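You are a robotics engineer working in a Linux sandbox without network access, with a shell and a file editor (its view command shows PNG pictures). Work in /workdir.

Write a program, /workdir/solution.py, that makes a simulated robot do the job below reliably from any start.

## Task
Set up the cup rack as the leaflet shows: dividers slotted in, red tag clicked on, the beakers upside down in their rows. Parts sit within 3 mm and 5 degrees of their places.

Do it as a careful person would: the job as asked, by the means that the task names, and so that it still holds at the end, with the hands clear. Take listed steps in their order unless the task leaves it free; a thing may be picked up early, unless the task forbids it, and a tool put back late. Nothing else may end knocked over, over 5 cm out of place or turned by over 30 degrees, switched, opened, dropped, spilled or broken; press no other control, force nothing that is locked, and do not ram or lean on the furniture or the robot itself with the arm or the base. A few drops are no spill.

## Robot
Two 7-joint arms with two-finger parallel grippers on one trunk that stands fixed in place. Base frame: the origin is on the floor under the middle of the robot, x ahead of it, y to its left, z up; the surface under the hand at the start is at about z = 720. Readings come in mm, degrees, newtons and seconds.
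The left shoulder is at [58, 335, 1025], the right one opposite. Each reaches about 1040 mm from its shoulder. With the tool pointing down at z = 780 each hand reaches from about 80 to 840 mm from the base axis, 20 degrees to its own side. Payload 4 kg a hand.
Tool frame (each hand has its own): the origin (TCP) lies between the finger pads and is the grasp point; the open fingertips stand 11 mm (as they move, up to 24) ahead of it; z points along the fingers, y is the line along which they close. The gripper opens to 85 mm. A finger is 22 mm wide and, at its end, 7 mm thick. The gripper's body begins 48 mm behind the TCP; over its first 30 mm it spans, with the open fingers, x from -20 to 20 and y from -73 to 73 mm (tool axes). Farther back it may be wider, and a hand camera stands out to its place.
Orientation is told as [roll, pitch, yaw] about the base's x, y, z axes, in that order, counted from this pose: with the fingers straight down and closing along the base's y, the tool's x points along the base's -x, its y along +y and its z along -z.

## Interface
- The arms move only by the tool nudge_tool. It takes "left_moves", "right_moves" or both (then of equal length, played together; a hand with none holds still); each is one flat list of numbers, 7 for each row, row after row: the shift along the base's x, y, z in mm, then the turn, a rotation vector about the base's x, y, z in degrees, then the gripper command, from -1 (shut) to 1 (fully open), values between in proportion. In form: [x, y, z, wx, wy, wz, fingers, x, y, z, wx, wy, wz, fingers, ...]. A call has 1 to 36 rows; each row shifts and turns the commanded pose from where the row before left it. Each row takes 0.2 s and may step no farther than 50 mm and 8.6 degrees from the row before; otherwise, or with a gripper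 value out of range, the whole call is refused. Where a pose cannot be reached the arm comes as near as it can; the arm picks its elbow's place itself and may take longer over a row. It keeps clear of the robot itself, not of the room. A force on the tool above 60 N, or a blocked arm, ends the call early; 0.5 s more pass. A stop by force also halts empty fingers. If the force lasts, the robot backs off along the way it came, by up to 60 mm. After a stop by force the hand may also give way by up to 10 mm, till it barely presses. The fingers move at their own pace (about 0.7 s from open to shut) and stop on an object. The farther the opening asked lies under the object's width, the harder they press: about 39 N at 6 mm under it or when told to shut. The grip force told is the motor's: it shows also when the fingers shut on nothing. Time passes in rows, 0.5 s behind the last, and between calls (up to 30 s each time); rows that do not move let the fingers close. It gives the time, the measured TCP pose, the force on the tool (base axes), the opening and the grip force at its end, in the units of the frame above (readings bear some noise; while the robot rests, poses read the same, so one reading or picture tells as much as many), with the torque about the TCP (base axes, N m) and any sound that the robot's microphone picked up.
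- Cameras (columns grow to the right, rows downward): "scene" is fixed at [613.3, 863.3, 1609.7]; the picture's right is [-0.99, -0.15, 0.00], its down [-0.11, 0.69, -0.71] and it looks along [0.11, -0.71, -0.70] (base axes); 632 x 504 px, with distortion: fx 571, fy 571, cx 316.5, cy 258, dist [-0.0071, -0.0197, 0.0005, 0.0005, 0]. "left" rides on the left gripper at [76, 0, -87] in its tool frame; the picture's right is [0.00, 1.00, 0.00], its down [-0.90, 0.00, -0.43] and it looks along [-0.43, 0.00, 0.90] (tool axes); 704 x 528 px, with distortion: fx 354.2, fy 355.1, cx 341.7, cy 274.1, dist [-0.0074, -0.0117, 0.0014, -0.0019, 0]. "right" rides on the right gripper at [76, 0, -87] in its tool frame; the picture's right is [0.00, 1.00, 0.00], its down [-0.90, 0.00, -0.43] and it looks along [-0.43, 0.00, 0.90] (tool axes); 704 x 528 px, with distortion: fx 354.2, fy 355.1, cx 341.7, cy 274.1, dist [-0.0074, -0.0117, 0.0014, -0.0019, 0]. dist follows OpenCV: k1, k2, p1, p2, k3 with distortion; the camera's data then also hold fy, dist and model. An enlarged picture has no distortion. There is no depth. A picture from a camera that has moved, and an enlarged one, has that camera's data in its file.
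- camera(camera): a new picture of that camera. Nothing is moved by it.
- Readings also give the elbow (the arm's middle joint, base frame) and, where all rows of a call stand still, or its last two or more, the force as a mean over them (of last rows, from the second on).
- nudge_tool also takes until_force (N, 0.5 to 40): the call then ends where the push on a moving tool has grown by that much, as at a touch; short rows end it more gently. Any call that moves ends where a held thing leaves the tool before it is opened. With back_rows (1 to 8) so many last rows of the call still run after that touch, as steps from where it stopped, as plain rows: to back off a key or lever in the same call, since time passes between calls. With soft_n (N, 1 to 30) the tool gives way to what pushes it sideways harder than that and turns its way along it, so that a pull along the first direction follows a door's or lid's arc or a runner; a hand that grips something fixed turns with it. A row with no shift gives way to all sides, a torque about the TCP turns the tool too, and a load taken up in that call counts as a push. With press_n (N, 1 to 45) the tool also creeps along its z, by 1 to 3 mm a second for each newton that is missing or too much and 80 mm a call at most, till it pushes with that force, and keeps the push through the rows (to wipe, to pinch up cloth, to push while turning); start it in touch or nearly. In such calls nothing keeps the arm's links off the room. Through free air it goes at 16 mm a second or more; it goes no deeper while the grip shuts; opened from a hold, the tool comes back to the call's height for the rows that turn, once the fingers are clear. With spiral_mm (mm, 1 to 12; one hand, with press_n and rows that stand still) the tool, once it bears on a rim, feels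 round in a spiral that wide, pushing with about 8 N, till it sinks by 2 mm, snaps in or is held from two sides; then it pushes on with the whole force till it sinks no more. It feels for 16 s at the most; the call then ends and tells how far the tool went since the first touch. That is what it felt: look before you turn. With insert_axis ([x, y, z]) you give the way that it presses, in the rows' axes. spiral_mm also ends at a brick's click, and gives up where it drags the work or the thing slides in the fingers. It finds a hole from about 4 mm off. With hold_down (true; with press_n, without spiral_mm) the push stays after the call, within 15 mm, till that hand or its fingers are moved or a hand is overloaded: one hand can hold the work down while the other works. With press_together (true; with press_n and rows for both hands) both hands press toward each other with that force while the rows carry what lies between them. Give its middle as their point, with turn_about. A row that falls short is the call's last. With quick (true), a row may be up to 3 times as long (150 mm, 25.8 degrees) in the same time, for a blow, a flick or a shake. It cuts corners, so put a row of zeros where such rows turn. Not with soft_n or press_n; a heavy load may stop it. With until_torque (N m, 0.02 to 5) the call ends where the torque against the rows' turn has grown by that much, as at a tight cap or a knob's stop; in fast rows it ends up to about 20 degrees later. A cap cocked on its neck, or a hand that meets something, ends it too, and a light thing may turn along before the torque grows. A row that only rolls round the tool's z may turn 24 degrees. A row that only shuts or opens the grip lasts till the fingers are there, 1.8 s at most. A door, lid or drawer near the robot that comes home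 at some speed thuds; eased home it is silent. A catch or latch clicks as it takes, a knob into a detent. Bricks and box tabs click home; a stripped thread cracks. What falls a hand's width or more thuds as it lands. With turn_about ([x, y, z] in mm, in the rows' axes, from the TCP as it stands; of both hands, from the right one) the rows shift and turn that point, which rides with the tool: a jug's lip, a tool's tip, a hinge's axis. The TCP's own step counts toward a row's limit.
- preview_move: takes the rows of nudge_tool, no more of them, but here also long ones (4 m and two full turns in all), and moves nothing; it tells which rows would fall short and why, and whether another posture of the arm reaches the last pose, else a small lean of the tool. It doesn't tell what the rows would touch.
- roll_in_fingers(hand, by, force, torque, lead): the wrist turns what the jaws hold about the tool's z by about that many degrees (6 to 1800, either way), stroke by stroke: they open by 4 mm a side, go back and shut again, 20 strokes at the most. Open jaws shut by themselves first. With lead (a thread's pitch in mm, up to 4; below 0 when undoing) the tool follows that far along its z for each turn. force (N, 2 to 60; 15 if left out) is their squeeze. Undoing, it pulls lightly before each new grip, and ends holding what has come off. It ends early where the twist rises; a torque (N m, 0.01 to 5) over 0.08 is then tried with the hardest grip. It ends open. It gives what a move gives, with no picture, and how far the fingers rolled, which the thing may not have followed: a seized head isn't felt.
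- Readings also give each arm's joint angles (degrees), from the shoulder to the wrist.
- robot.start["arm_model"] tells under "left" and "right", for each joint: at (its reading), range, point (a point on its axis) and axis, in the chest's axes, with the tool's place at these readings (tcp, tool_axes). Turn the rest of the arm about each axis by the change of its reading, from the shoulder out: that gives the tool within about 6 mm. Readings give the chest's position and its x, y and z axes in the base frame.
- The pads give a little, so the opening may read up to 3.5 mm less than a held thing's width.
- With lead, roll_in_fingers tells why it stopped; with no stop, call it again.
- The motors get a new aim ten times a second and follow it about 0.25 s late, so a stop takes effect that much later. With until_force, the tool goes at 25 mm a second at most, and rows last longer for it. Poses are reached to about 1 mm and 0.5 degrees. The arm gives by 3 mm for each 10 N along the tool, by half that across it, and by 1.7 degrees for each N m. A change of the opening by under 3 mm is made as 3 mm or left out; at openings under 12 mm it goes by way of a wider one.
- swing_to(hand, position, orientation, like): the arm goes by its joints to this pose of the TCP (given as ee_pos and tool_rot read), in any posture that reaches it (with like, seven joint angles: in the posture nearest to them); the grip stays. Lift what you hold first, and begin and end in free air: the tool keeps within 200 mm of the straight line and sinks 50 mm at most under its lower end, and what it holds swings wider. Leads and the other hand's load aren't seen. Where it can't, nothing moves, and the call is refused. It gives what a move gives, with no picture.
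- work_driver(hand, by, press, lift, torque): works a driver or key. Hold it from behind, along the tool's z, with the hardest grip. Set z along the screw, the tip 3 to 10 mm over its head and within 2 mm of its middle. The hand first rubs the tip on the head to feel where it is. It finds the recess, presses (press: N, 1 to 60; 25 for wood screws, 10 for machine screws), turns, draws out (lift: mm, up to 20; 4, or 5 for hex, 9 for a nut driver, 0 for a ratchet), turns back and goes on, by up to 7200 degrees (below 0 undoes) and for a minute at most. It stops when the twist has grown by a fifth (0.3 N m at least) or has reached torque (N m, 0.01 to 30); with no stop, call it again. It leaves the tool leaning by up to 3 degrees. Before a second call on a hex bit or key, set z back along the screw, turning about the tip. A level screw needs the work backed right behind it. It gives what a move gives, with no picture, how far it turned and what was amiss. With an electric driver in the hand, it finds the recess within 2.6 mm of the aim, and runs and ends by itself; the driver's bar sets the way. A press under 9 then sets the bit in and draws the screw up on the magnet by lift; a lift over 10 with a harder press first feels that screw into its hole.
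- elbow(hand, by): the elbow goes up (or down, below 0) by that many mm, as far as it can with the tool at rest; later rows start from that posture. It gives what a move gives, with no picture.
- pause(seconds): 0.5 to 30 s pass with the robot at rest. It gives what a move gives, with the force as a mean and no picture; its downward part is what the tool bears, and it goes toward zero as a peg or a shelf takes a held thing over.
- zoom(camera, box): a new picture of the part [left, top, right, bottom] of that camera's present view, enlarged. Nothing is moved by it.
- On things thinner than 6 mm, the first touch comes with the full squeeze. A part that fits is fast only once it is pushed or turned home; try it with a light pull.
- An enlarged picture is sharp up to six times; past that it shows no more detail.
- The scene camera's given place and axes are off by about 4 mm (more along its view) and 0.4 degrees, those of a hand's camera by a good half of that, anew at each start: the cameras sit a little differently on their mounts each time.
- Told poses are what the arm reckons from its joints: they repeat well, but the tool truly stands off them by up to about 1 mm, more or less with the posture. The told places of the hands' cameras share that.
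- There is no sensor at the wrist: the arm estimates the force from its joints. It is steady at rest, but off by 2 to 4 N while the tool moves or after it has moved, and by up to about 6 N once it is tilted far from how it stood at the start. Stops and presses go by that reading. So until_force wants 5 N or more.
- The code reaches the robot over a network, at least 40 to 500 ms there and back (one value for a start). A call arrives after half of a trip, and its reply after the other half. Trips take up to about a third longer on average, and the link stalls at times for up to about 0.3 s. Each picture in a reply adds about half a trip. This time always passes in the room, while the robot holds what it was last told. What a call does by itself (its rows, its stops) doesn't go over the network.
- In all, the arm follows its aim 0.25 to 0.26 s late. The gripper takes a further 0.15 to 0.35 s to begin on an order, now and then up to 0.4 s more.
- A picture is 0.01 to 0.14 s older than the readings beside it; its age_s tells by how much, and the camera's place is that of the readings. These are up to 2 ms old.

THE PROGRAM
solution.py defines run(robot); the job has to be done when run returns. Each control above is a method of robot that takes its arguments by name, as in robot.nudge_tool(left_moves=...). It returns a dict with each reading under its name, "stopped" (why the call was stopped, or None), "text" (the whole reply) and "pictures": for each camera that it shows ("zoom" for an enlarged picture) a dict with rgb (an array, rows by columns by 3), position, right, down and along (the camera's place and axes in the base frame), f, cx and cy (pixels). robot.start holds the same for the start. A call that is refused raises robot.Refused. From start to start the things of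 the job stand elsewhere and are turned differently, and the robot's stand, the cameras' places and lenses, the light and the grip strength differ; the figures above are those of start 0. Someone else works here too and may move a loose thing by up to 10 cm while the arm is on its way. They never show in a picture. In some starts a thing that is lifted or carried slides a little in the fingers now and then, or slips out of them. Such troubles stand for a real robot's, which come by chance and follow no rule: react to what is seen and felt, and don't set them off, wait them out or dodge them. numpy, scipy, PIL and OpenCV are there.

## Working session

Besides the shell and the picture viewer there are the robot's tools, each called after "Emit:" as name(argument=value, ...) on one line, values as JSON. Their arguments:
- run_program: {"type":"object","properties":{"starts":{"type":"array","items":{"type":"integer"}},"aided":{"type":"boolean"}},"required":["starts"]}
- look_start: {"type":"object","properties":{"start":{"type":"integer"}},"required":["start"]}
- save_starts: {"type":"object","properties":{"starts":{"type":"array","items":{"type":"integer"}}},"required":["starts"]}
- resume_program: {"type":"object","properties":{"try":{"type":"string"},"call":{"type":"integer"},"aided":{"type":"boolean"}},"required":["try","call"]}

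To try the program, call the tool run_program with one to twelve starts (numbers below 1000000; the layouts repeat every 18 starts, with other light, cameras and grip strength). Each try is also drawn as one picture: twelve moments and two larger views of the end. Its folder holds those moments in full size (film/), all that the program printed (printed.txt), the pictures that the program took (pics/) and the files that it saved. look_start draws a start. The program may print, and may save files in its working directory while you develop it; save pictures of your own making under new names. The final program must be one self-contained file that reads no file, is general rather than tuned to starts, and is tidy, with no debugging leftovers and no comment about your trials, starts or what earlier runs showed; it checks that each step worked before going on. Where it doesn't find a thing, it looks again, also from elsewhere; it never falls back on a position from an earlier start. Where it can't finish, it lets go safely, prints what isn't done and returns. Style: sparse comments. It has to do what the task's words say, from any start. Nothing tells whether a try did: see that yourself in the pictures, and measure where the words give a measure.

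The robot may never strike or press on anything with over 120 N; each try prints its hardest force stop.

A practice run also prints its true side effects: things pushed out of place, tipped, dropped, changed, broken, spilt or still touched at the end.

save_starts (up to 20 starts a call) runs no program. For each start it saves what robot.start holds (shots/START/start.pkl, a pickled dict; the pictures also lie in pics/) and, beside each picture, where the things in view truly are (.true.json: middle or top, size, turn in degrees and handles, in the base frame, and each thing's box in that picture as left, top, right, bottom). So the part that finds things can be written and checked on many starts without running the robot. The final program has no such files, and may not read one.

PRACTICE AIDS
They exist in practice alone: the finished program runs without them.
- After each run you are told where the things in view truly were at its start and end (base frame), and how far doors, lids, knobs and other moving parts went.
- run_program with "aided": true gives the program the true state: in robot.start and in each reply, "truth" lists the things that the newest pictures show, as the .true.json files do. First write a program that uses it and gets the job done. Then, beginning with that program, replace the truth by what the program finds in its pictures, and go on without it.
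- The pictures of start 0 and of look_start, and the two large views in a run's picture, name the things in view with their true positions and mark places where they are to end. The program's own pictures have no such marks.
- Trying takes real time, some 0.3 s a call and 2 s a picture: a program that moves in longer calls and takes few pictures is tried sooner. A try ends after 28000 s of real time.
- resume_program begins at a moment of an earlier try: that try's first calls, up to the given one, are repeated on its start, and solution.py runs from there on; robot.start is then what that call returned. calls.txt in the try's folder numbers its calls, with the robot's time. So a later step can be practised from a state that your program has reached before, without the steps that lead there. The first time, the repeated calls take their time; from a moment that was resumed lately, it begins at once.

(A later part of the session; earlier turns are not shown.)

```bash
cd /workdir && cat dev/src/c_view.py dev/src/d_find.py
```

```text
# ---------------------------------------------------------------- pictures

class View:
    """A picture with its camera."""

    def __init__(self, picture, shift=0.0, screens=()):
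        self.rgb = np.asarray(picture["rgb"], np.float32)[..., :3]
        self.eye = np.asarray(picture["position"], float) + shift
        u, _, v = np.linalg.svd(np.array([picture[k] for k in ("right", "down", "along")], float).T)
        self.axes = u @ v
        self.focal = np.array([picture["f"], picture.get("fy", picture["f"])], float)
        self.middle = np.array([picture["cx"], picture["cy"]], float)
        self.dist = np.array(picture.get("dist", np.zeros(5)), float)
        self.size = np.array(self.rgb.shape[1::-1])
        self.screens = list(screens)
        self.layers = {}

    def shift(self, by):
        self.eye, self.axes = apply(by, self.eye), by[:3, :3] @ self.axes

    def project(self, points):
        c = (np.asarray(points, float) - self.eye) @ self.axes
        x, y = np.moveaxis(np.clip(c[..., :2] / np.maximum(c[..., 2:], 1.0), -1.6, 1.6), -1, 0)
        k1, k2, p1, p2 = self.dist[:4]
        r = x * x + y * y
        g = 1 + k1 * r + k2 * r * r
        bent = [x * g + 2 * p1 * x * y + p2 * (r + 2 * x * x), y * g + p1 * (r + 2 * y * y) + 2 * p2 * x * y]
        return np.stack(bent, -1) * self.focal + self.middle

    def rays(self, pixels):
        xy = ((np.asarray(pixels, float) - self.middle) / self.focal).reshape(-1, 1, 2)
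        xy = cv2.undistortPoints(xy, np.eye(3), self.dist).reshape(-1, 2)
        return np.c_[xy, np.ones(len(xy))] @ self.axes.T

    def on_level(self, pixels, z):
        rays = self.rays(pixels)
        return self.eye + rays * (z - self.eye[2]) / np.minimum(rays[:, 2:], -0.05)

    def scale(self, points):
        """Pixels per mm at these points."""
        return self.focal[0] / np.maximum((np.asarray(points) - self.eye) @ self.axes[:, 2], 1.0)

    def shows(self, points, screens=(), margin=1.0):
        uv = self.project(points)
        inside = ((uv > 3) & (uv < self.size - 4)).all(-1)
        return inside & ~hidden(self.eye, points, self.screens + list(screens), margin)

    def layer(self, name):
        if name not in self.layers:
            r, g, b = np.moveaxis(cv2.GaussianBlur(self.rgb, (0, 0), 0.7), -1, 0)
            self.layers[name] = LAYERS[name](r, g, b).astype(np.float32)
        return self.layers[name]

    def read(self, name, pixels):
        uv = np.moveaxis(np.asarray(pixels), -1, 0)
        return ndimage.map_coordinates(self.layer(name), uv[::-1], order=1, mode="nearest")

    def flat(self, name, pose, half, step):
        """The layer as it lies in the pose's xy plane: index 0 runs along its x, index 1 along its y."""
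        xs, ys = (np.arange(-h, h + step / 2, step) for h in half)
        points = apply(pose, grid(xs, ys, [0.0])).reshape(len(xs), len(ys), 3)
        uv = self.project(points).astype(np.float32)
        return cv2.remap(self.layer(name), uv[..., 0], uv[..., 1], cv2.INTER_LINEAR), points


def whiteness(r, g, b):
    """1 where it is lighter than the table, 0 where dark or coloured, and a half where it may be either."""
    least, most = np.minimum(np.minimum(r, g), b), np.maximum(np.maximum(r, g), b)
    plain = least > 0.68 * most
    table = np.median(g[plain & (g > 85)])
    return plain * (0.5 * (g > 0.6 * table) + 0.5 * (g > 1.2 * table))


LAYERS = {
    "light": lambda r, g, b: (r + g + b) / 3,
    "r": lambda r, g, b: r,
    "b": lambda r, g, b: b,
    "log": lambda r, g, b: 60 * np.log((r + g + b) / 3 + 12),
    "blue": lambda r, g, b: b - r,
    "red": lambda r, g, b: 200 * (r - g) / (r + g + 30),
    "green": lambda r, g, b: 200 * (g - r) / (r + g + 30),
    "brown ring": lambda r, g, b: g,
    "green ring": lambda r, g, b: r,
    "white ring": lambda r, g, b: 255 * (r - b) / (r + 10),
    "is blue": lambda r, g, b: (b - r > 0.22 * (b + r) + 8) & (b > 1.15 * g),
    "is red": lambda r, g, b: (r - g > 0.13 * (r + g) + 12) & (g - b < 0.21 * (r - b)),
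    "is green": lambda r, g, b: (g > 1.2 * r + 5) & (g > 1.15 * b + 5),
    "is brown": lambda r, g, b: (r > 1.3 * g + 3) & (g - b > 0.15 * (r - b)),
    "is white": whiteness,
}
# For each kind of part, the layer that tells its colour and the one that falls off at its outline.
COLOUR = {**dict.fromkeys(DIVIDERS, "is blue"), "tag": "is red", **{colour: f"is {colour}" for colour in ROWS}}
OUTLINE = {**dict.fromkeys(DIVIDERS, "blue"), "tag": "red", "brown": "red", "green": "green", "white": "log"}


@dataclass
class Edges:
    """Points of a model with the direction of the edge there and the side where the layer falls off."""
    points: np.ndarray
    along: np.ndarray
    out: np.ndarray
    layer: str
    contrast: float
    weight: float = 1.0

    def only(self, mask):
        return Edges(self.points[mask], self.along[mask], self.out[mask], self.layer, self.contrast, self.weight)


def edge_lines(lines, spacing, layer, contrast, weight=1.0):
    rows = []
    for a, b, out in lines:
        a, b = np.array(a, float), np.array(b, float)
        n = int(np.clip(round(np.linalg.norm(b - a) / spacing), 1, 72))
        rows += [(a + (b - a) * (i + 0.5) / n, unit(b - a), out) for i in range(n)]
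    return Edges(*np.array(rows, float).reshape(-1, 3, 3).transpose(1, 0, 2), layer, contrast, weight)


def snap(view, edges, pose, reach):
    """Image normals of the edges, how far along them the picture's edges lie, and which were found."""
    points = apply(pose, edges.points)
    uv = view.project(points)
    tangent = unit(view.project(points + 0.1 * edges.along @ pose[:3, :3].T) - uv)
    normal = tangent[:, ::-1] * [1, -1]
    normal *= np.sign(((view.project(points + 0.1 * edges.out @ pose[:3, :3].T) - uv) * normal).sum(1))[:, None]
    limit = np.maximum(reach * view.scale(points), 2.0)
    ticks = np.arange(-np.ceil(limit.max()) - 1, np.ceil(limit.max()) + 1.1, 0.5)
    line = uv[:, None] + ticks[:, None] * normal[:, None]
    profile = np.mean([view.read(edges.layer, line + k * tangent[:, None]) for k in (-1.5, 0, 1.5)], axis=0)
    fall = -ndimage.gaussian_filter1d(profile, 1.6, axis=1, order=1, mode="nearest") * 2
    near = np.abs(ticks) / limit[:, None]
    best = np.argmax(np.where(near <= 1, fall * (1 - 0.4 * near ** 2), -np.inf), axis=1)
    best = np.clip(best, 1, len(ticks) - 2)
    before, peak, after = (fall[np.arange(len(best)), best + k] for k in (-1, 0, 1))
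    offset = ticks[best] + 0.5 * np.clip((after - before) / (2 * (2 * peak - before - after) + 1e-6), -1, 1)
    return normal, offset, (peak > edges.contrast) & (peak >= np.maximum(before, after) * 0.97)


def fit(sight, pose, freedom, reaches, level=False, slack=0.0):
    """Moves a model onto the edges in one or more views.

    sight(pose) lists (view, edges); freedom is the expected error along and about the pose's own axes,
    or with `level` the base's; each view may be off by about `slack` on its own.
    Gives the new pose and the share of the edge points that bear it out.
    """
    axes, start, share = inverse(placed_at(pose, (0, 0, 0))) if level else np.eye(4), pose, 0.0
    for reach in reaches:
        rows, misses, spreads, weights, total, seen = [], [], [], [], 0, sight(pose)
        for view, edges in seen:
            if not len(edges.points):
                continue
            own = np.eye(len(seen))[[v for v, _ in seen].index(view)]
            normal, offset, found = snap(view, edges, pose, reach)
            points = apply(pose, edges.points)
            uv, scale = view.project(points), view.scale(points)
            moved = [view.project(apply(pose @ axes @ frame(*np.split(0.01 * e, 2)) @ axes.T, edges.points)) for e in np.eye(6)]
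            slopes = np.stack([((m - uv) * normal).sum(1) * 100 for m in moved], 1)
            rows.append(np.c_[slopes, np.kron(own, normal * scale[:, None])][found])
            misses.append(offset[found])
            spreads.append(np.maximum(0.3 * reach * scale, 0.7)[found])
            weights.append(np.full(found.sum(), edges.weight))
            total += len(points)
        if not sum(map(len, misses)):
            return pose, 0.0
        rows, misses, spreads, weights = map(np.concatenate, (rows, misses, spreads, weights))
        prior = np.maximum(np.r_[freedom, np.full(2 * len(seen), slack)], 1e-3) ** -2
        drift = np.concatenate([*step_between(np.eye(4), axes.T @ inverse(start) @ pose @ axes), np.zeros(2 * len(seen))])
        move = 0 * drift
        for widen in (3, 2, 1, 1, 1):
            w = weights / spreads ** 2 / (1 + ((misses - rows @ move) / (widen * spreads)) ** 2) ** 2
            move = np.linalg.solve(rows.T * w @ rows + np.diag(prior), rows.T * w @ misses - prior * drift)
        pose = pose @ axes @ frame(move[:3], move[3:6]) @ axes.T
        share = (abs(misses - rows @ move) < 2 * spreads).sum() / total
    return pose, share


def fit_from_afar(fit_from, pose, spread, enough):
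    """The fit from a pose or, if too few edges bear that out, the best one from many starts around it."""
    best = fit_from(pose)
    if best[1] < enough:
        offsets = np.random.default_rng(0).uniform(-1, 1, (40, 6)) * spread
        other = max((fit_from(pose @ frame(e[:3], e[3:])) for e in offsets), key=lambda f: f[1])
        best = other if other[1] > best[1] + 0.08 else best
    return best


# ---------------------------------------------------------------- finding things

def rectangle(middle, half, z, sign=1):
    (x, y), (a, b) = middle, half
    return ([((x - a, y + k * b, z), (x + a, y + k * b, z), sign * k * Y) for k in (-1, 1)] +
            [((x + k * a, y - b, z), (x + k * a, y + b, z), sign * k * X) for k in (-1, 1)])


def mesh_lines():
    for i, j, k in itertools.product(range(-11, 12), range(-8, 9), (-1, 1)):
        x, y = MESH * [i, j]
        if (i + j) % 2:
            yield (x + 1.5 * k, y, RACK_FLOOR), (x + 1.5 * k, y + MESH[1], RACK_FLOOR), k * X
        else:
            yield (x, y + 1.5 * k, RACK_FLOOR), (x + MESH[0], y + 1.5 * k, RACK_FLOOR), k * Y


RIM_EDGES = edge_lines(rectangle((0, 0), RACK_HALF, RACK_RIM) +
                       rectangle((0, 0), RACK_HALF - RACK_WALL, RACK_RIM, -1), 4, "log", 1.0)
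MESH_EDGES = edge_lines(mesh_lines(), 12, "log", 2.0, 0.3)
TRAY_EDGES = edge_lines(rectangle((0, 0), TRAY_HALF, TRAY_RIM - 1, -1), 6, "log", 3.0)
LEDGE_EDGES = edge_lines(rectangle(LEDGE, (18, 8.5), LEDGE_TOP) + rectangle(TONGUE, (9.5, 2), TONGUE_TOP), 2, "log", 1.0)
# Expected errors along and about the base's axes of a thing that stands on a known level.
STANDING = (4, 4, 0.3, 0, 0, 2)


def camera_error(view, tool, width):
    """How far the hand's camera sits from its told place, in the tool's axes, by the grey sides of the pads."""
    lines = []
    for k in (-1, 1):
        inner, outer = k * (width / 2 + 1.4), k * (width / 2 + 6.7)
        lines += [((11, inner, -22), (11, inner, 4), -k * Y), ((11, outer, -22), (11, outer, -2), k * Y),
                  ((11, inner + k, -26.3), (11, outer - k, -26.3), -Z)]
    edges = edge_lines(lines, 1, "log", 1.5)
    seen, share = fit(lambda _: [(view, edges)], tool, (4, 4, 4, 0, 0, 0), (6, 4, 2, 1, 0.6))
    return -local(tool, seen[:3, 3]) if share > 0.5 else None


def contrast(view, edges, poses):
    """How well the edges stand out at each of the poses."""
    width = max(1.0, 1.5 / view.scale(poses[0][:3, 3]))
    inner, outer = (np.array([view.project(apply(p, edges.points + k * width * edges.out)) for p in poses]) for k in (-1, 1))
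    fall = view.read(edges.layer, inner) - view.read(edges.layer, outer)
    return np.tanh(fall / (8 * edges.contrast)).mean(1)


def fit_rack(view, pose, screens=(), freedom=(5, 5, 3, 0.3, 0.3, 2), reaches=(4, 2.5, 1.5, 1)):
    def sight(at):
        solids = rack_solids(at)[:-1] + list(screens)
        return [(view, e.only(view.shows(apply(at, e.points + 0.6 * Z), solids, 0))) for e in (RIM_EDGES, MESH_EDGES, LEDGE_EDGES)]
    return fit(sight, pose, freedom, reaches)


def find_rack(view):
    """The rack by the mesh of its floor, then by its rim; None where it is not in the view."""
    below = view.on_level([view.middle], TABLE + RACK_FLOOR)[0]
    image, _ = view.flat("log", frame(below), (300, 300), 1.5)
    spectrum = abs(np.fft.fft2((image - image.mean()) * np.outer(*map(np.hanning, image.shape)), (1024, 1024)))
    yaws = np.arange(0, 90, 0.25)

    def strength(angles):
        ring = np.array([np.cos(np.radians(angles)), np.sin(np.radians(angles))]) * 1024 * 1.5 / MESH.mean()
        return np.max([ndimage.map_coordinates(spectrum, ring * k % 1024, order=1) for k in np.arange(0.97, 1.03, 0.004)], 0)

    yaw = yaws[np.argmax(strength(yaws) * strength(yaws + 90))]
    image, points = view.flat("log", frame(below, yaw * Z), (360, 360), 1.5)
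    wave = np.exp(2j * np.pi * np.arange(len(image)) * 1.5 / MESH.mean())
    image = image - ndimage.gaussian_filter(image, 4)
    mesh = np.minimum(*[abs(ndimage.gaussian_filter(image * w, 5)) for w in (wave[:, None], wave[None])])
    tries = []
    for quarter, size in enumerate((RACK_HALF, RACK_HALF[::-1])):
        cover = ndimage.uniform_filter(np.sqrt(mesh), ((size - RACK_WALL) * 2 / 1.5).astype(int), mode="constant")
        middle = points[np.unravel_index(cover.argmax(), cover.shape)] - RACK_FLOOR * Z
        guess = frame(middle, (yaw + 90 * quarter) * Z)
        if guess[:2, 1] @ middle[:2] < 0:
            guess = guess @ frame(turn=180 * Z)
        poses = [guess @ frame(d) for d in grid(np.arange(-30, 31, 2), np.arange(-30, 31, 2), [0])]
        rim = RIM_EDGES.only(view.shows(apply(guess, RIM_EDGES.points)))
        if len(rim.points) > 200:
            tries.append(fit_rack(view, poses[np.argmax(contrast(view, rim, poses))]))
    pose, share = max(tries, key=lambda t: t[1], default=(None, 0))
    return pose if share > 0.6 else None


def fit_tray(view, pose, screens):
    def sight(at):
        return [(view, TRAY_EDGES.only(view.shows(apply(at, TRAY_EDGES.points), screens)))]
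    return fit(sight, pose, STANDING, (8, 5, 3, 2))


def outline(view, kind, pose):
    """The edges that bound a part in this view."""
    points = corners(kind)
    hull = points[ConvexHull(view.project(apply(pose, points))).vertices]
    eye, lines = local(pose, view.eye), []
    for a, b in zip(hull, np.roll(hull, -1, 0)):
        out = unit(np.cross(b - a, a - eye))
        if np.linalg.norm(b - a) > 2.5:
            lines.append((a + 0.6 * unit(b - a), b - 0.6 * unit(b - a), out * np.sign(out @ a)))
    if kind in DIVIDERS:
        return edge_lines(lines, 0.7, OUTLINE[kind], 3.0)
    return edge_lines(lines, 1.0 if kind == "tag" else 2.5, OUTLINE[kind], 1.2 if kind == "white" else 2.5)


def ring_edges(colour):
    out = ring(48)
    return Edges(np.r_[out * RING[0], out * RING[1]] + 37 * Z, np.tile(np.cross(Z, out), (2, 1)), np.r_[-out, out], f"{colour} ring", 1.2)


def sight_of(views, part, screens):
    """The part's edges in each view: its outline, or the ring if it is a beaker; both for a stray beaker."""
    def sight(pose):
        for view in views:
            foot = part.kind in ROWS and unit(local(pose, view.eye) - 37 * Z)[2] > 0.25
            for edges in ([ring_edges(part.kind)] if foot else []) + ([outline(view, part.kind, pose)] if part.stray or not foot else []):
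                yield view, edges.only(view.shows(apply(pose, edges.points), screens))
    return lambda pose: list(sight(pose))


def fit_part(views, part, freedom, reaches, screens=(), level=False, slack=0.0):
    return fit(sight_of(views, part, screens), part.pose, freedom, reaches, level, slack)


def fit_lean(views, beaker, axis):
    """A beaker's pose if it may have swung about the axis, with its foot staying in place."""
    sight, foot = sight_of(views, replace(beaker, stray=True), ()), apply(beaker.pose, 37 * Z)
    fits = [fit(sight, pivoted(beaker.pose, foot, angle * axis), (3, 3, 3, 4, 4, 0), (6, 4, 2, 1.5)) for angle in range(-32, 33, 8)]
    log("  lean", [f"{apart(f[0], beaker.pose)[1]:.0f}:{f[1]:.2f}" for f in fits])  #DBG
    return max(fits, key=lambda f: f[1] - 0.004 * apart(f[0], beaker.pose)[1])


def coloured(view, part, screens=()):
    """Whether the view has the part's colour wherever it would show the part's upper half."""
    points = apply(part.pose, 0.8 * surface(part.kind, 200)[0])
    points = points[view.shows(points, screens) & (points[:, 2] > part.place[2])]
    return not len(points) or view.read(COLOUR[part.kind], view.project(points)).mean() > (0.55 if part.kind == "white" else 0.72)


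def find_dividers(view, z):
    """Dividers that stand on edge, by their bright top at the level z."""
    below = frame(view.on_level([view.middle], z)[0])
    light, points = view.flat("b", below, (330, 330), 1.0)
    blue = cv2.morphologyEx(view.flat("blue", below, (330, 330), 1.0)[0], cv2.MORPH_TOPHAT, np.ones((41, 41))) > 22
    ridge = cv2.morphologyEx(light, cv2.MORPH_TOPHAT, cv2.getStructuringElement(cv2.MORPH_ELLIPSE, (9, 9)))
    spots = points[blue & (ridge > 0.12 * light) & (ridge > 10)][:, :2]
    angle = np.radians(np.arange(0, 180, 0.5))
    normals, found = np.c_[np.cos(angle), np.sin(angle)], []
    for _ in range(10):
        if len(spots) < 150:
            break
        across = (spots - below[:2, 3]) @ normals.T
        votes = np.array([np.convolve(np.bincount((a + 500).astype(int), minlength=1000), [1, 1, 1], "same") for a in across.T])
        k, offset = np.unravel_index(votes.argmax(), votes.shape)
        near = abs(across[:, k] + 499.5 - offset)
        line, spots = spots[near < 2.5], spots[near > 5]
        way = np.linalg.svd(line - line.mean(0), full_matrices=False)[2][0]
        along = np.sort((line - line.mean(0)) @ way)
        run = max(np.split(along, np.flatnonzero(np.diff(along) > 15) + 1), key=len)
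        for kind in DIVIDERS:
            part = Part(kind, frame((*line.mean(0) + way * (run[0] + run[-1]) / 2, z - 21), heading(way) * Z))
            beyond = apply(part.pose, grid((-part.half[0] - 12, part.half[0] + 12), [0], [21]))
            if abs(np.ptp(run) - 2 * part.half[0] + 3) < 12 and view.shows(beyond).all():
                found.append(part)
    fits = [fit_part([view], p, STANDING, (4, 3), [q.solid() for q in found if q is not p], level=True) for p in found]
    log("  divider shares", [round(f[1], 2) for f in fits])  #DBG
    return [Part(p.kind, pose) for p, (pose, share) in zip(found, fits) if share > 0.6]


def beaker_colour(view, top):
    u, v = np.clip(view.project(top + 12 * ring(24)), 0, view.size - 1).astype(int).T
    r, g, b = np.median(view.rgb[v, u], axis=0)
    if g > 1.12 * r and g > 1.1 * b:
        return "green"
    if r > 1.25 * g and g > b:
        return "brown"
    return "white" if min(r, g, b) > max(70, 0.68 * max(r, g, b)) else None


def find_beakers(view, z):
    """Beakers that stand upside down, by the bare ring of their foot at the level z."""
    below, found = frame(view.on_level([view.middle], z)[0]), []
    for colour in ROWS:
        image, points = view.flat(f"{colour} ring", below, (260, 260), 1.0)

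        def around(radius, angle):
            shift = np.float32([[1, 0, radius * np.cos(angle)], [0, 1, radius * np.sin(angle)]])
            return cv2.warpAffine(image, shift, image.shape[::-1])

        steps = [around(17.1, a) - np.maximum(around(13.5, a), around(20.6, a)) for a in np.radians(np.arange(0, 360, 22.5))]
        score = np.sort(steps, axis=0)[4]
        for top in points[(score == ndimage.maximum_filter(score, 25)) & (score > 2.5)]:
            if beaker_colour(view, top) == colour:
                part = Part(colour, frame(top - 37 * Z))
                part.pose, share = fit_part([view], part, (3, 3, 3, 0, 0, 0), (2, 1.5, 1))
                if share > 0.6:
                    found.append(part)
    return found


class Evidence:
    """What a view says for (1) and against (-1) a part that isn't known yet, on a coarse grid of pixels."""
    STEP = 3

    def __init__(self, view, kind, world):
        axes = [np.arange(0, n, self.STEP) for n in view.size]
        self.view, self.kind, self.pixels = view, kind, grid(*axes).reshape(*map(len, axes), 2)
        rays = view.rays(self.pixels.reshape(-1, 2))
        known = [p.solid() for p in world.loose + world.seated() if COLOUR[p.kind] == COLOUR[kind]]
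        if kind == "white" and world.rack is not None:
            known += rack_solids(world.rack)[:4]
        self.depth = depths(view.eye, rays, world.solids() + view.screens).reshape(self.pixels.shape[:2])
        self.soft = self.say = 2 * view.read(COLOUR[kind], self.pixels) - 1
        explained = np.isfinite(depths(view.eye, rays, known, 2.5)).reshape(self.say.shape)
        self.say[explained] = np.minimum(self.say[explained], 0)

    def blur(self, by, place):
        self.soft = ndimage.gaussian_filter(self.say, by * self.view.scale(place) / self.STEP)

    def votes(self, points):
        cells = np.moveaxis(self.view.project(points) / self.STEP, -1, 0)
        depth = ndimage.map_coordinates(self.depth, cells, order=0)
        return ndimage.map_coordinates(self.soft, cells, order=1) * ((points - self.view.eye) @ self.view.axes[:, 2] < depth + 4)

    def places(self):
        """Patches of the part's colour, those first that are most like it in size."""
        labels, _ = ndimage.label(self.say > 0.5, np.ones((3, 3)))
        size, found = 4 * HALF[self.kind][0] * HALF[self.kind][2], []
        for label in np.flatnonzero(np.bincount(labels.ravel()) > 3)[1:]:
            points = self.view.on_level(self.pixels[labels == label], TABLE + 15)
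            share = np.sum((self.STEP / self.view.scale(points)) ** 2) / size
            if 0.1 < share < 3:
                found.append((abs(np.log(share)), points.mean(0)))
        return [place for _, place in sorted(found, key=lambda f: f[0])]


class Silhouettes:
    """Views of a place, and the pose in which a part best covers the patches of its colour in them."""

    def __init__(self, world, kind, place):
        span = 1.3 * np.linalg.norm(HALF[kind]) + 40
        self.world, self.kind, self.place, self.step = world, kind, place, 1 + span / 90
        self.evidence, self.leads = [], []
        self.low = np.array([*place[:2] - span, TABLE - 20])
        axes = [np.arange(a, b, self.step) for a, b in zip(self.low, [*place[:2] + span, TABLE + (160 if kind in ROWS else 75 + span / 3)])]
        self.points = grid(*axes)
        near = [s for s in world.solids() if s.distance(place) < 1.5 * span]
        self.sunk = np.maximum(-1.5 - clearance(self.points, near), 0).reshape(*map(len, axes))
        self.votes = -self.sunk.ravel()

    @property
    def views(self):
        return [e.view for e in self.evidence]

    def add(self, view):
        self.evidence.append(Evidence(view, self.kind, self.world))
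        self.votes += self.evidence[-1].votes(self.points)

    def score(self, kind, turns, places, count):
        points, normals = (p @ np.swapaxes(turns, -1, -2) for p in surface(kind, count))
        points, cover = points + places[..., None, :], 0.0
        for e in self.evidence:
            facing = np.maximum((unit(e.view.eye - points) * normals).sum(-1), 0)
            cover += 4 * e.votes(points) * facing * (e.view.scale(points) / e.view.scale(self.place)) ** 2
        sunk = ndimage.map_coordinates(self.sunk, np.moveaxis((points - self.low) / self.step, -1, 0), order=1, cval=10)
        solid = (kind not in ROWS) | (surface(kind, count)[1][:, 2] > -0.9)
        return (cover / len(self.evidence) - 0.4 * sunk * solid).mean(-1)

    def best(self, kind):
        """A part of this kind at the best pose that a random search finds, and its score."""
        rng, part = np.random.default_rng(0), Part(kind, np.eye(4), True)
        order = np.argsort(-self.votes - 0.3 * rng.random(len(self.votes)))
        a, b = rng.choice(self.points[order[:max(50, (self.votes > self.votes.max() - 0.6).sum())]], (2, 3000))
        length = unit(a - b + rng.normal(size=a.shape))
        across = unit(np.cross(length, rng.normal(size=a.shape)))
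        turns, places = np.stack([length, across, np.cross(length, across)], -1), (a + b) / 2
        for k, lead in enumerate(self.leads):
            turns[k], places[k] = lead[:3, :3], lead[:3, 3]
        strides = part.freedom(1) * np.r_[(part.half / part.half.min()) ** 0.3, 1, 1, 1]
        for spread, count, detail in ((10, 120, 80), (6, 60, 120), (4, 30, 200), (2.5, 16, 300), (1.5, 8, 500), (0.8, 4, 800)):
            for e in self.evidence:
                e.blur(0.3 * spread, self.place)
            kept = np.argsort(-self.score(kind, turns, places, detail))[:count]
            turns, places = turns[kept], places[kept]
            for _ in range(10):
                noise = rng.normal(0, spread * strides, (count, 12, 6)) * (rng.random((count, 12, 6)) < 0.5)
                noise[:, 0] = 0
                tried = turns[:, None] @ Rotation.from_rotvec(noise[..., 3:].reshape(-1, 3), degrees=True).as_matrix().reshape(count, 12, 3, 3)
                moved = places[:, None] + noise[..., :3] @ np.swapaxes(turns, -1, -2)
                scores = self.score(kind, tried, moved, detail)
                turns, places = (x[np.arange(count), scores.argmax(1)] for x in (tried, moved))
        k = scores.max(1).argmax()
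        part.pose[:3, :3], part.pose[:3, 3] = turns[k], places[k]
        self.leads += [part.pose @ frame(shift * PITCH / 2 * X) for shift in (-1, 0, 1)]
        return part, scores.max()


def notch_sign(view, kind, pose, screens):
    """How clearly the notches show where this pose of a divider has them; below 0 where they are lacking."""
    marks = [0.0]
    for notch in NOTCHES[kind]:
        points = apply(pose, notch + grid(np.arange(-12, 12.1, 0.5), [0], (-4, -2, 0, 2, 4)))
        if view.shows(points, screens).mean() > 0.9:
            profile = view.read("blue", view.project(points)).reshape(-1, 5).mean(1)
            beside = np.median(np.r_[profile[:10], profile[-10:]])
            marks.append(np.clip(1 - profile[12:-12].min() / max(beside, 10), 0, 1) - 0.2)
    return 4 * sum(marks) * abs(unit(local(pose, view.eye))[1])


def mouth_sign(view, pose, screens):
    """How clearly the seam on the tag's face and the dark of its mouth show where this pose has them."""
    eye = local(pose, view.eye)
    face = apply(pose, grid(np.arange(-11, 11.1, 0.25), [6 * np.sign(eye[1])], np.arange(-1, 7.05, 0.1)))
    profile = view.read("light", view.project(face)).reshape(-1, 81).mean(0)
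    seam = abs(ndimage.gaussian_filter1d(profile, 1.5) - ndimage.gaussian_filter1d(profile, 6))[28:53].max()
    slot, lips = (apply(pose, grid(np.arange(-8, 9), np.sign(eye[1]) * np.array(ys), [-15.1])) for ys in ([0.5, 1.5], [3.6, 4.2]))
    visible = unit(eye + 15 * Z)[2] < -0.2 and view.shows(slot, screens, 0).mean() > 0.7
    slot, lips = (np.median(view.read("r", view.project(p))) for p in (slot, lips))
    return np.log(seam + 0.1) * (abs(unit(eye)[1]) > 0.35) + 6 * max(0.0, 0.8 - slot / lips) * visible


def upside_down(views, part, screens):
    """Whether the views clearly show a divider's notches at its other edge."""
    as_is, flipped = (sum(notch_sign(view, part.kind, pose, screens) for view in views) for pose in (part.pose, part.pose @ FLIP))
    log(f"  notches {as_is:.1f} {flipped:.1f}")  #DBG
    return flipped > max(as_is, 0) + 1.5


def judge(views, part, screens):
    """The part fitted to the views, how well they bear its outline out, and how much speaks for its way round."""
    def fit_from(pose):
        return fit_part(views, replace(part, pose=pose), part.freedom(4), (8, 5, 4, 3), screens, slack=1.5)

    part, shares, sign = replace(part, pose=fit_from_afar(fit_from, part.pose, part.freedom(10), 0.88)[0]), [], 0.0
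    for view in views:
        pose, share = fit_part([view], part, (2, 2, 2, *part.freedom(0.5)[3:]), (3, 2), screens)
        shares.append(share)
        if part.kind in ROWS:
            sign += (share - 0.5) * sum(len(edges.points) for _, edges in sight_of([view], part, screens)(pose)) / 20
        else:
            sign += mouth_sign(view, pose, screens) if part.kind == "tag" else notch_sign(view, part.kind, pose, screens)
    return part, np.mean(np.sort(shares)[-2:]), sign
```

```bash
cd /workdir && cat dev/src/e_plan.py dev/src/f_body.py
```

```text
# ---------------------------------------------------------------- planning

HIGH = TABLE + 100
REACH = 728.0
ELBOW_ROOM = 45.0 * (np.arange(len(BEAD_RADII)) < 8)


def circles(middles, radii):
    return (np.asarray(middles)[:, None, :2] + np.reshape(radii, (-1, 1, 1)) * ring(12)[:, :2]).reshape(-1, 2)


class World:
    """What is known of the things on the table, and the room that the arms may use."""

    def __init__(self, arms):
        self.rack, self.trays, self.clips = None, {}, []
        self.loose, self.seats, self.tried = [], list(seats()), []
        self.room = ConvexHull(np.vstack([circles(a.now[0], BEAD_RADII - 15) for a in arms]))
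        self.admit([a.shoulder for a in arms])

    def admit(self, places):
        """Walls aren't seen, so the arms keep to where they stood and to the things' surroundings."""
        self.room = ConvexHull(np.vstack([self.room.points[self.room.vertices], circles(places, 125)]))

    def outside(self, points):
        return (points[..., :2] @ self.room.equations[:, :2].T + self.room.equations[:, 2]).max(-1)

    def seated(self):
        return [Part(s.kind, self.rack @ s.pose) for s in self.seats if s.filled]

    def parts(self, without=None):
        return [p.solid() for p in self.loose + self.seated() if p is not without]

    def solids(self, without=None):
        solids = [block(np.eye(4), (-2000, 2000), (-2000, 2000), (0, TABLE))] + self.clips + self.parts(without)
        solids += [s for tray in self.trays.values() for s in tray_solids(tray)]
        return solids + ([] if self.rack is None else rack_solids(self.rack))

    def afield(self, place):
        """How far the place is from the rack and the trays."""
        floors = [Solid(pose, np.r_[TRAY_HALF, 200]) for pose in self.trays.values()]
        return clearance(place, floors + [Solid(self.rack, np.r_[RACK_HALF, 200])])

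    def settled(self, part):
        """A part as it was seen, put level and onto the ground where it nearly lies so."""
        if part.kind == "tag" and part.pose[2, 1] < 0:
            part = replace(part, pose=part.pose @ frame(turn=180 * Z))
        axis = abs(part.pose[2, :3]).argmax()
        up = part.pose[:3, axis] * np.sign(part.pose[2, axis])
        ground = part.place[2] - depths(part.place, -Z[None], self.solids())[0]
        level = placed_at(frame(turn=np.degrees(np.cross(up, Z))) @ part.pose, part.place)
        drop = part.place[2] - part.half[axis] - ground
        if abs(part.outskirts(level) - part.outskirts()).max() < 2.7 and -9 < drop < 4:
            regular = axis == 1 if part.kind == "tag" else level[2, 2] > 0.9
            return Part(part.kind, raised(level, -drop), not regular)
        return replace(part, pose=raised(part.pose, max(0.0, ground - part.outskirts()[:, 2].min()) * (ground < TABLE + 10)))


@functools.cache
def hand_skin(opening):
    return np.vstack([s.skin(4 if s.half[0] < 16 else 6) for s in hand_solids(np.eye(4), opening)])


def hand_gap(pose, opening, solids):
    points = apply(pose, hand_skin(round(opening)))
    points = points[points[:, 2] < HIGH + 20]
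    near = [s for s in solids if len(points) and s.distance(points[::17]).min() < 25]
    return clearance(points, near).min() if near else 20.0


def lifted(pose, hanging=0.0):
    """The pose, raised till the hand and what hangs from it can pass over everything."""
    box = grid((-40, 102), (-75, 75), (-180, -82))
    lowest = apply(pose, np.vstack([box, grid((-12, 12), (-56, 56), [25])]))[:, 2].min()
    return raised(pose, max(0.0, HIGH + hanging - lowest))


@dataclass(eq=False)
class Way:
    """Poses for an arm to pass; planning adds how it gets to the first and the space that it sweeps."""
    arm: Arm
    poses: list
    cost: float = 0.0
    about: object = None
    lead: list = None
    posture: np.ndarray = None
    beads: np.ndarray = None


def in_reach(arm, poses):
    poses = np.asarray(poses)
    span = np.linalg.norm(poses[:, :3, 3] - WRIST * poses[:, :3, 2] - arm.shoulder, axis=1)
    return span.max() < REACH and span.min() > 280


def clear_of(arm, pose, hanging):
    """The lifted pose, drawn in where the arm would be stretched."""
    pose = lifted(pose, hanging)
    wrist = apply(pose, -WRIST * Z) - arm.shoulder
    spare = np.sqrt(max((REACH - 6) ** 2 - wrist[2] ** 2, 0)) - np.linalg.norm(wrist[:2])
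    return frame(min(spare, 0) * unit(wrist * [1, 1, 0])) @ pose


def relaxed(arm, place):
    """An easy pose near the place, with the wrist unwound."""
    away = (np.asarray(place) - arm.shoulder) * [1, 1, 0]
    spot = arm.shoulder + unit(away) * np.clip(np.linalg.norm(away), 420, 640)
    return tool_pose((*spot[:2], np.clip(place[2], HIGH + 80, 1000)), heading(away), 15)


def rests(arm, other):
    """Poses with the hand drawn back, the more to its own side the better."""
    poses = [tool_pose(arm.shoulder * [1, 1, 0] + apply(frame(turn=angle * Z), (radius, 0, z)), angle, 10)
             for angle in range(-70, 71, 10) for radius, z in ((370, 920), (450, 980), (350, 1150))]
    return [Way(arm, [pose], 4 - np.linalg.norm(pose[:2, 3] - other.shoulder[:2]) / 300) for pose in poses]


def track_costs(world, arm, tracks, obstacle):
    """What each run of joint angles costs (infinite where it isn't safe), and its beads."""
    beads = arm.beads(tracks.reshape(-1, 7)).reshape(*tracks.shape[:2], -1, 3)
    steps = abs(np.diff(tracks, axis=1)).max(-1)
    slack, bend = arm.slack(tracks).min(1), tracks[:, 1:, 3].min(1)
    gaps = clearance(beads, TRUNK) - BEAD_RADII
    stray = (world.outside(beads) + BEAD_RADII + ELBOW_ROOM).max(2)
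    stray = stray.max(1) - np.maximum(stray[:, 0], 10)
    low = beads[..., 2] - BEAD_RADII < HIGH - 15
    low[..., 8:14] = False
    if low.any():
        gaps[low] = np.minimum(gaps[low], clearance(beads[low], world.solids()) - np.broadcast_to(BEAD_RADII, low.shape)[low])
    gap = gaps[:, 1:].min((1, 2))
    near = bead_gaps(beads.reshape(-1, *beads.shape[2:]), obstacle).reshape(len(tracks), -1).min(1)
    elbow, wrist = (beads[:, -1, i] - arm.shoulder for i in (3, 7))
    swivel = abs((elbow * unit(np.cross(wrist, Z))).sum(1))
    cost = (0.01 * steps.sum(1) + 0.1 * np.maximum(25 - slack, 0) + 0.05 * np.maximum(25 - gap, 0) + 0.004 * swivel +
            0.05 * np.maximum(steps.max(1) - 20, 0) + 0.4 * np.maximum(stray, 0) + 0.06 * np.maximum(35 - bend, 0))
    safe = (slack > min(4, arm.slack(arm.joints) - 1)) & (gap > np.minimum(0, gaps[:, 0].min(1) - 2))
    return np.where(safe & (steps.max(1) < 45) & (stray < 40), cost, np.inf), near, beads


def plan(world, ways, arms, firm=False, spare=None, swings=True):
    """The cheapest way that its arm can follow, or None.

    The other arm bars the way if `firm`; otherwise it can be moved aside. The way has to end clear of `spare`.
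    """
    ways = sorted((w for w in ways if in_reach(w.arm, w.poses)), key=lambda w: w.cost)
    best = Way(None, [], np.inf)
    for swing, arm in itertools.product((False, True)[:1 + swings], arms):
        own = [w for w in ways if w.arm is arm]
        other = arms[arm is arms[0]]
        for batch in (own[i:i + 30] for i in range(0, min(len(own), 30 if swing else 150), 30)):
            if batch[0].cost + 6 * swing + 1 > best.cost:
                break
            tried, tracks, reached = (swung if swing else led)(arm, batch)
            if not tried:
                continue
            costs, near, beads = track_costs(world, arm, tracks, other.now)
            costs += [w.cost + 6 * swing for w in tried] + np.where(near > min(25, bead_gaps(arm.now, other.now).min() - 2), 0, np.inf if firm else 1.5)
            if spare is not None:
                costs[bead_gaps(beads[:, -1], spare).min(1) < 40] = np.inf
            k = np.argmin(np.where(reached, costs, np.inf))
            if reached[k] and costs[k] < best.cost:
                best = replace(tried[k], cost=costs[k], beads=beads[k])
    return best if best.arm else None


def led(arm, ways):
    """Each way with straight runs to its start: direct, and through a relaxed pose."""
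    up, tried = clear_of(arm, arm.aim, arm.hanging), []
    for way in ways:
        over = clear_of(arm, way.poses[0], arm.hanging)
        via = relaxed(arm, (up[:3, 3] + over[:3, 3]) / 2)
        tried += [replace(way, lead=[up, up, over]), replace(way, lead=[up, via, over])]
    return tried, *arm.trace(np.tile(arm.joints, (len(tried), 1)), np.array([[arm.aim, *w.lead, *w.poses] for w in tried]))


def ease(world, arm, other, paths):
    """What it costs the arm to get to each of the paths and along it."""
    _, tracks, reached = led(arm, [Way(arm, path) for path in paths])
    return np.where(reached, track_costs(world, arm, tracks, other.now)[0], np.inf).reshape(-1, 2).min(1)


def swung(arm, ways):
    """Each way with a swing into each of the postures at its start."""
    up, *overs = (clear_of(arm, pose, arm.hanging + 50) for pose in [arm.aim] + [w.poses[0] for w in ways])
    postures, valid = arm.postures(np.array(overs))
    valid &= arm.slack(postures) > 10
    tried = [replace(ways[i], lead=[up, overs[i]], posture=postures[i, j]) for i, j in zip(*np.nonzero(valid))]
    if not tried:
        return [], None, None
    tracks, reached = arm.trace(postures[valid], np.array([[w.lead[1], *w.poses] for w in tried]))
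    swings = np.linspace(arm.solve(arm.joints[None], up[None], 6)[0], tracks[:, 0], 12, axis=1)
    tips = arm.chain(swings.reshape(-1, 7))[0][:, 2, 3].reshape(len(tried), -1)
    return tried, np.concatenate([swings, tracks], 1), reached & (tips.min(1) > HIGH + 25 + arm.hanging)


def eye_pose(target, towards, slant, distance, above=0.0):
    """The tool's pose from which its camera sees the target, `above` degrees over the picture's middle."""
    pose = tool_pose(np.zeros(3), towards, slant + CAMERA_LEAN - above)
    sight = tool_pose(np.zeros(3), towards, slant)[:3, 2]
    return placed_at(pose, target - distance * sight - apply(pose, CAMERA))


def aimed(eye, target, towards):
    """The tool's pose with its camera at the eye, heading `towards` and tilted to have the target in good view."""
    x, y, z = local(frame(eye, towards * Z), target)
    roll = np.degrees(np.arctan2(y, np.hypot(x, z)))
    tilt = np.degrees(np.arctan2(x, -z)) + CAMERA_LEAN
    tilt += np.clip(25 - tilt, -18, 8)
    pose = tool_pose(np.zeros(3), towards, tilt) @ frame(turn=(roll - np.clip(roll, -25, 25)) * X)
    return placed_at(pose, eye - apply(pose, CAMERA))


# ---------------------------------------------------------------- moving and looking

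FREE, LADEN, SLOW = (45, 8), (25, 6), (5, 2)
JOINT_STEP = 8.0


class Trouble(Exception):
    """A step did not work."""


class Absence(Trouble):
    """A part was not found."""


class Refusal(Trouble):
    """The robot turned a call down."""


def heard(reply):
    return " ".join(line for line in reply["text"].splitlines() if line.startswith("heard"))


class Body:
    """The robot's arms and cameras."""

    def __init__(self, robot):
        self.robot = robot
        self.arms = [Arm(side, robot.start) for side in SIDES]
        self.world = World(self.arms)

    def other(self, arm):
        return self.arms[arm is self.arms[0]]

    def call(self, name, **arguments):
        try:
            reply = getattr(self.robot, name)(**arguments)
        except self.robot.Refused as refusal:
            raise Refusal(f"{name} was refused: {refusal}") from None
        for arm in self.arms:
            arm.read(reply)
        self.clock = reply.get("clock", 0); self.calls = getattr(self, 'calls', 0) + 1  #DBG
        return reply

    def move(self, arm, poses, pace=FREE, opening=None, **options):
        """Straight runs through the poses; gives the last reply."""
        arm.opening = arm.opening if opening is None else opening
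        grip, rows = float(np.clip(2 * arm.opening / FULL_OPENING - 1, -1, 1)), []
        track = arm.joints[None, None]
        for before, pose in zip([arm.aim, *poses], poses):
            shift, turn = step_between(before, pose)
            count = max(np.linalg.norm(shift) / pace[0], np.linalg.norm(turn) / pace[1])
            # A joint that can't keep up would make the elbow swing out.
            track, _ = arm.trace(track[:, -1], np.array([[before, pose]]))
            steps = abs(np.diff(track[0], axis=0))
            count = int(np.ceil(np.clip(steps.max() * len(steps) / JOINT_STEP, count, 4 * count) - 1e-3))
            rows += [[*map(float, np.r_[shift, turn] / count), grip]] * count if count else []
        rows = rows or [[0.0] * 6 + [grip]]
        for i in range(0, len(rows), 36):
            reply = self.call("nudge_tool", **{f"{arm.side}_moves": sum(rows[i:i + 36], [])}, **options)
            if reply["stopped"]:
                break
        shift, turn = apart(poses[-1], arm.pose)  #DBG
        log(f"  #{self.calls} {self.clock:.1f} move {arm.side} {len(rows)} rows to", poses[-1][:3, 3], "off", arm.pose[:3, 3] - poses[-1][:3, 3], f"{turn:.2f}", "w", arm.width, "F", arm.force, "q", arm.joints.round(), options or "", reply["stopped"] or "", sounds(reply))  #DBG
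        cut_short = reply["stopped"] or "out of reach" in reply["text"] or "press_n" in options
        arm.aim = arm.pose if cut_short else poses[-1]
        return reply

    def reach(self, arm, poses, pace=FREE, opening=None, **options):
        """A move that has to arrive."""
        reply = self.move(arm, poses, pace, opening, **options)
        shift, turn = apart(arm.aim, arm.pose)
        if (shift > 3.5 or turn > 1.5) and np.linalg.norm(arm.force) < 8:
            # A press leaves the commanded pose beyond the measured one.
            arm.aim = arm.pose
            reply = self.move(arm, poses[-1:], SLOW, **options)
        shift, turn = apart(poses[-1], arm.pose)
        if reply["stopped"] or shift > 6 or turn > 3:
            raise Trouble(f"the {arm.side} hand did not arrive ({reply['stopped'] or 'out of reach'})")

    def settle(self, arm, pose):
        """Takes out what the hand is off to the side of the pose."""
        miss = (pose[:3, 3] - arm.pose[:3, 3]) * [1, 1, 0]
        if 0.6 < np.linalg.norm(miss) < 3.5:
            self.move(arm, [frame(0.75 * miss) @ arm.aim], SLOW)

    def approach(self, ways, opening=None):
        """Brings an arm to the start of the best way, after the other has made room; None if no way is open."""
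        way = plan(self.world, ways, self.arms)
        if way and bead_gaps(self.other(way.arm).now, way.beads).min() < 25:
            other = self.other(way.arm)
            if not self.rest(other, way.beads):
                for arm in (other, way.arm, other):
                    self.rest(arm)
                way = plan(self.world, ways, self.arms, firm=True)
        try:
            return way and self.enter(way, opening)
        except Refusal:
            way = plan(self.world, ways, self.arms, firm=True, swings=False)
            return way and self.enter(way, opening)

    def enter(self, way, opening=None):
        arm = way.arm
        pace = LADEN if arm.hanging else FREE
        if way.posture is None:
            self.reach(arm, [*way.lead, way.poses[0]], pace, opening)
            return way
        up, over = way.lead
        self.reach(arm, [up], pace, opening)
        turn = Rotation.from_matrix(over[:3, :3] @ TOOL_DOWN).as_euler("xyz", degrees=True)
        reply = self.call("swing_to", hand=arm.side, position=over[:3, 3].tolist(), orientation=turn.tolist(), like=way.posture.tolist())
        log("  swung", arm.side, way.posture.round(), arm.joints.round(), [l for l in reply["text"].splitlines() if not l.startswith(("left_", "right_", "chest"))])  #DBG
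        arm.aim = arm.pose
        if apart(over, arm.pose)[0] > 10:
            raise Trouble(f"the {arm.side} arm did not swing through")
        self.reach(arm, [way.poses[0]], pace)
        return way

    def rest(self, arm, spare=None):
        """Draws the hand back, clear of the space `spare`; None if it can't."""
        way = plan(self.world, rests(arm, self.other(arm)), self.arms, firm=True, spare=spare)
        return way and self.enter(way)

    def view(self, arm, points=None):
        """A picture from the arm's camera, enlarged to the points if there are any."""
        shift = arm.pose[:3, :3] @ arm.camera_error
        screens = jaw_solids(arm.pose, arm.width) + self.other(arm).solids()
        if points is None:
            return keep(self, View(self.call("camera", camera=arm.side)["pictures"][arm.side], shift, screens))  #DBG
            return View(self.call("camera", camera=arm.side)["pictures"][arm.side], shift, screens)
        pixels = arm.lens.project(local(arm.pose, np.asarray(points) - shift))
        size = np.clip((np.ptp(pixels, axis=0) / arm.lens.size).max(), 1 / 6, 1) * arm.lens.size
        corner = np.clip((pixels.min(0) + pixels.max(0) - size) / 2, 0, arm.lens.size - size)
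        box = [int(v) for v in np.r_[corner, corner + size]]
        return keep(self, View(self.call("zoom", camera=arm.side, box=box)["pictures"]["zoom"], shift, screens))  #DBG
        return View(self.call("zoom", camera=arm.side, box=box)["pictures"]["zoom"], shift, screens)

    def calibrate(self, arm, picture):
        view = View(picture)
        error = camera_error(view, arm.pose, arm.width)
        if error is not None:
            arm.camera_errors.append(error)
            arm.camera_error = np.median(arm.camera_errors, axis=0)
        log("  camera error", arm.side, error, arm.camera_error)  #DBG
        view.shift(inverse(arm.pose))
        arm.lens = view

    def look_down(self, place, distance=370.0):
        """A view of the place from above, by the hand that gets there best; None if neither does."""
        ways = [Way(arm, [eye_pose(place, heading(place - arm.shoulder) + turn, slant, distance, 11)],
                    slant / 4 + abs(turn) / 60 + np.linalg.norm(place - arm.shoulder) / 40)
                for arm in self.arms for turn in (-30, 0, 30) for slant in (0, 10, 20, 30) if not arm.hanging]
        way = self.approach(ways, FULL_OPENING)
        return way and self.view(way.arm)
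```

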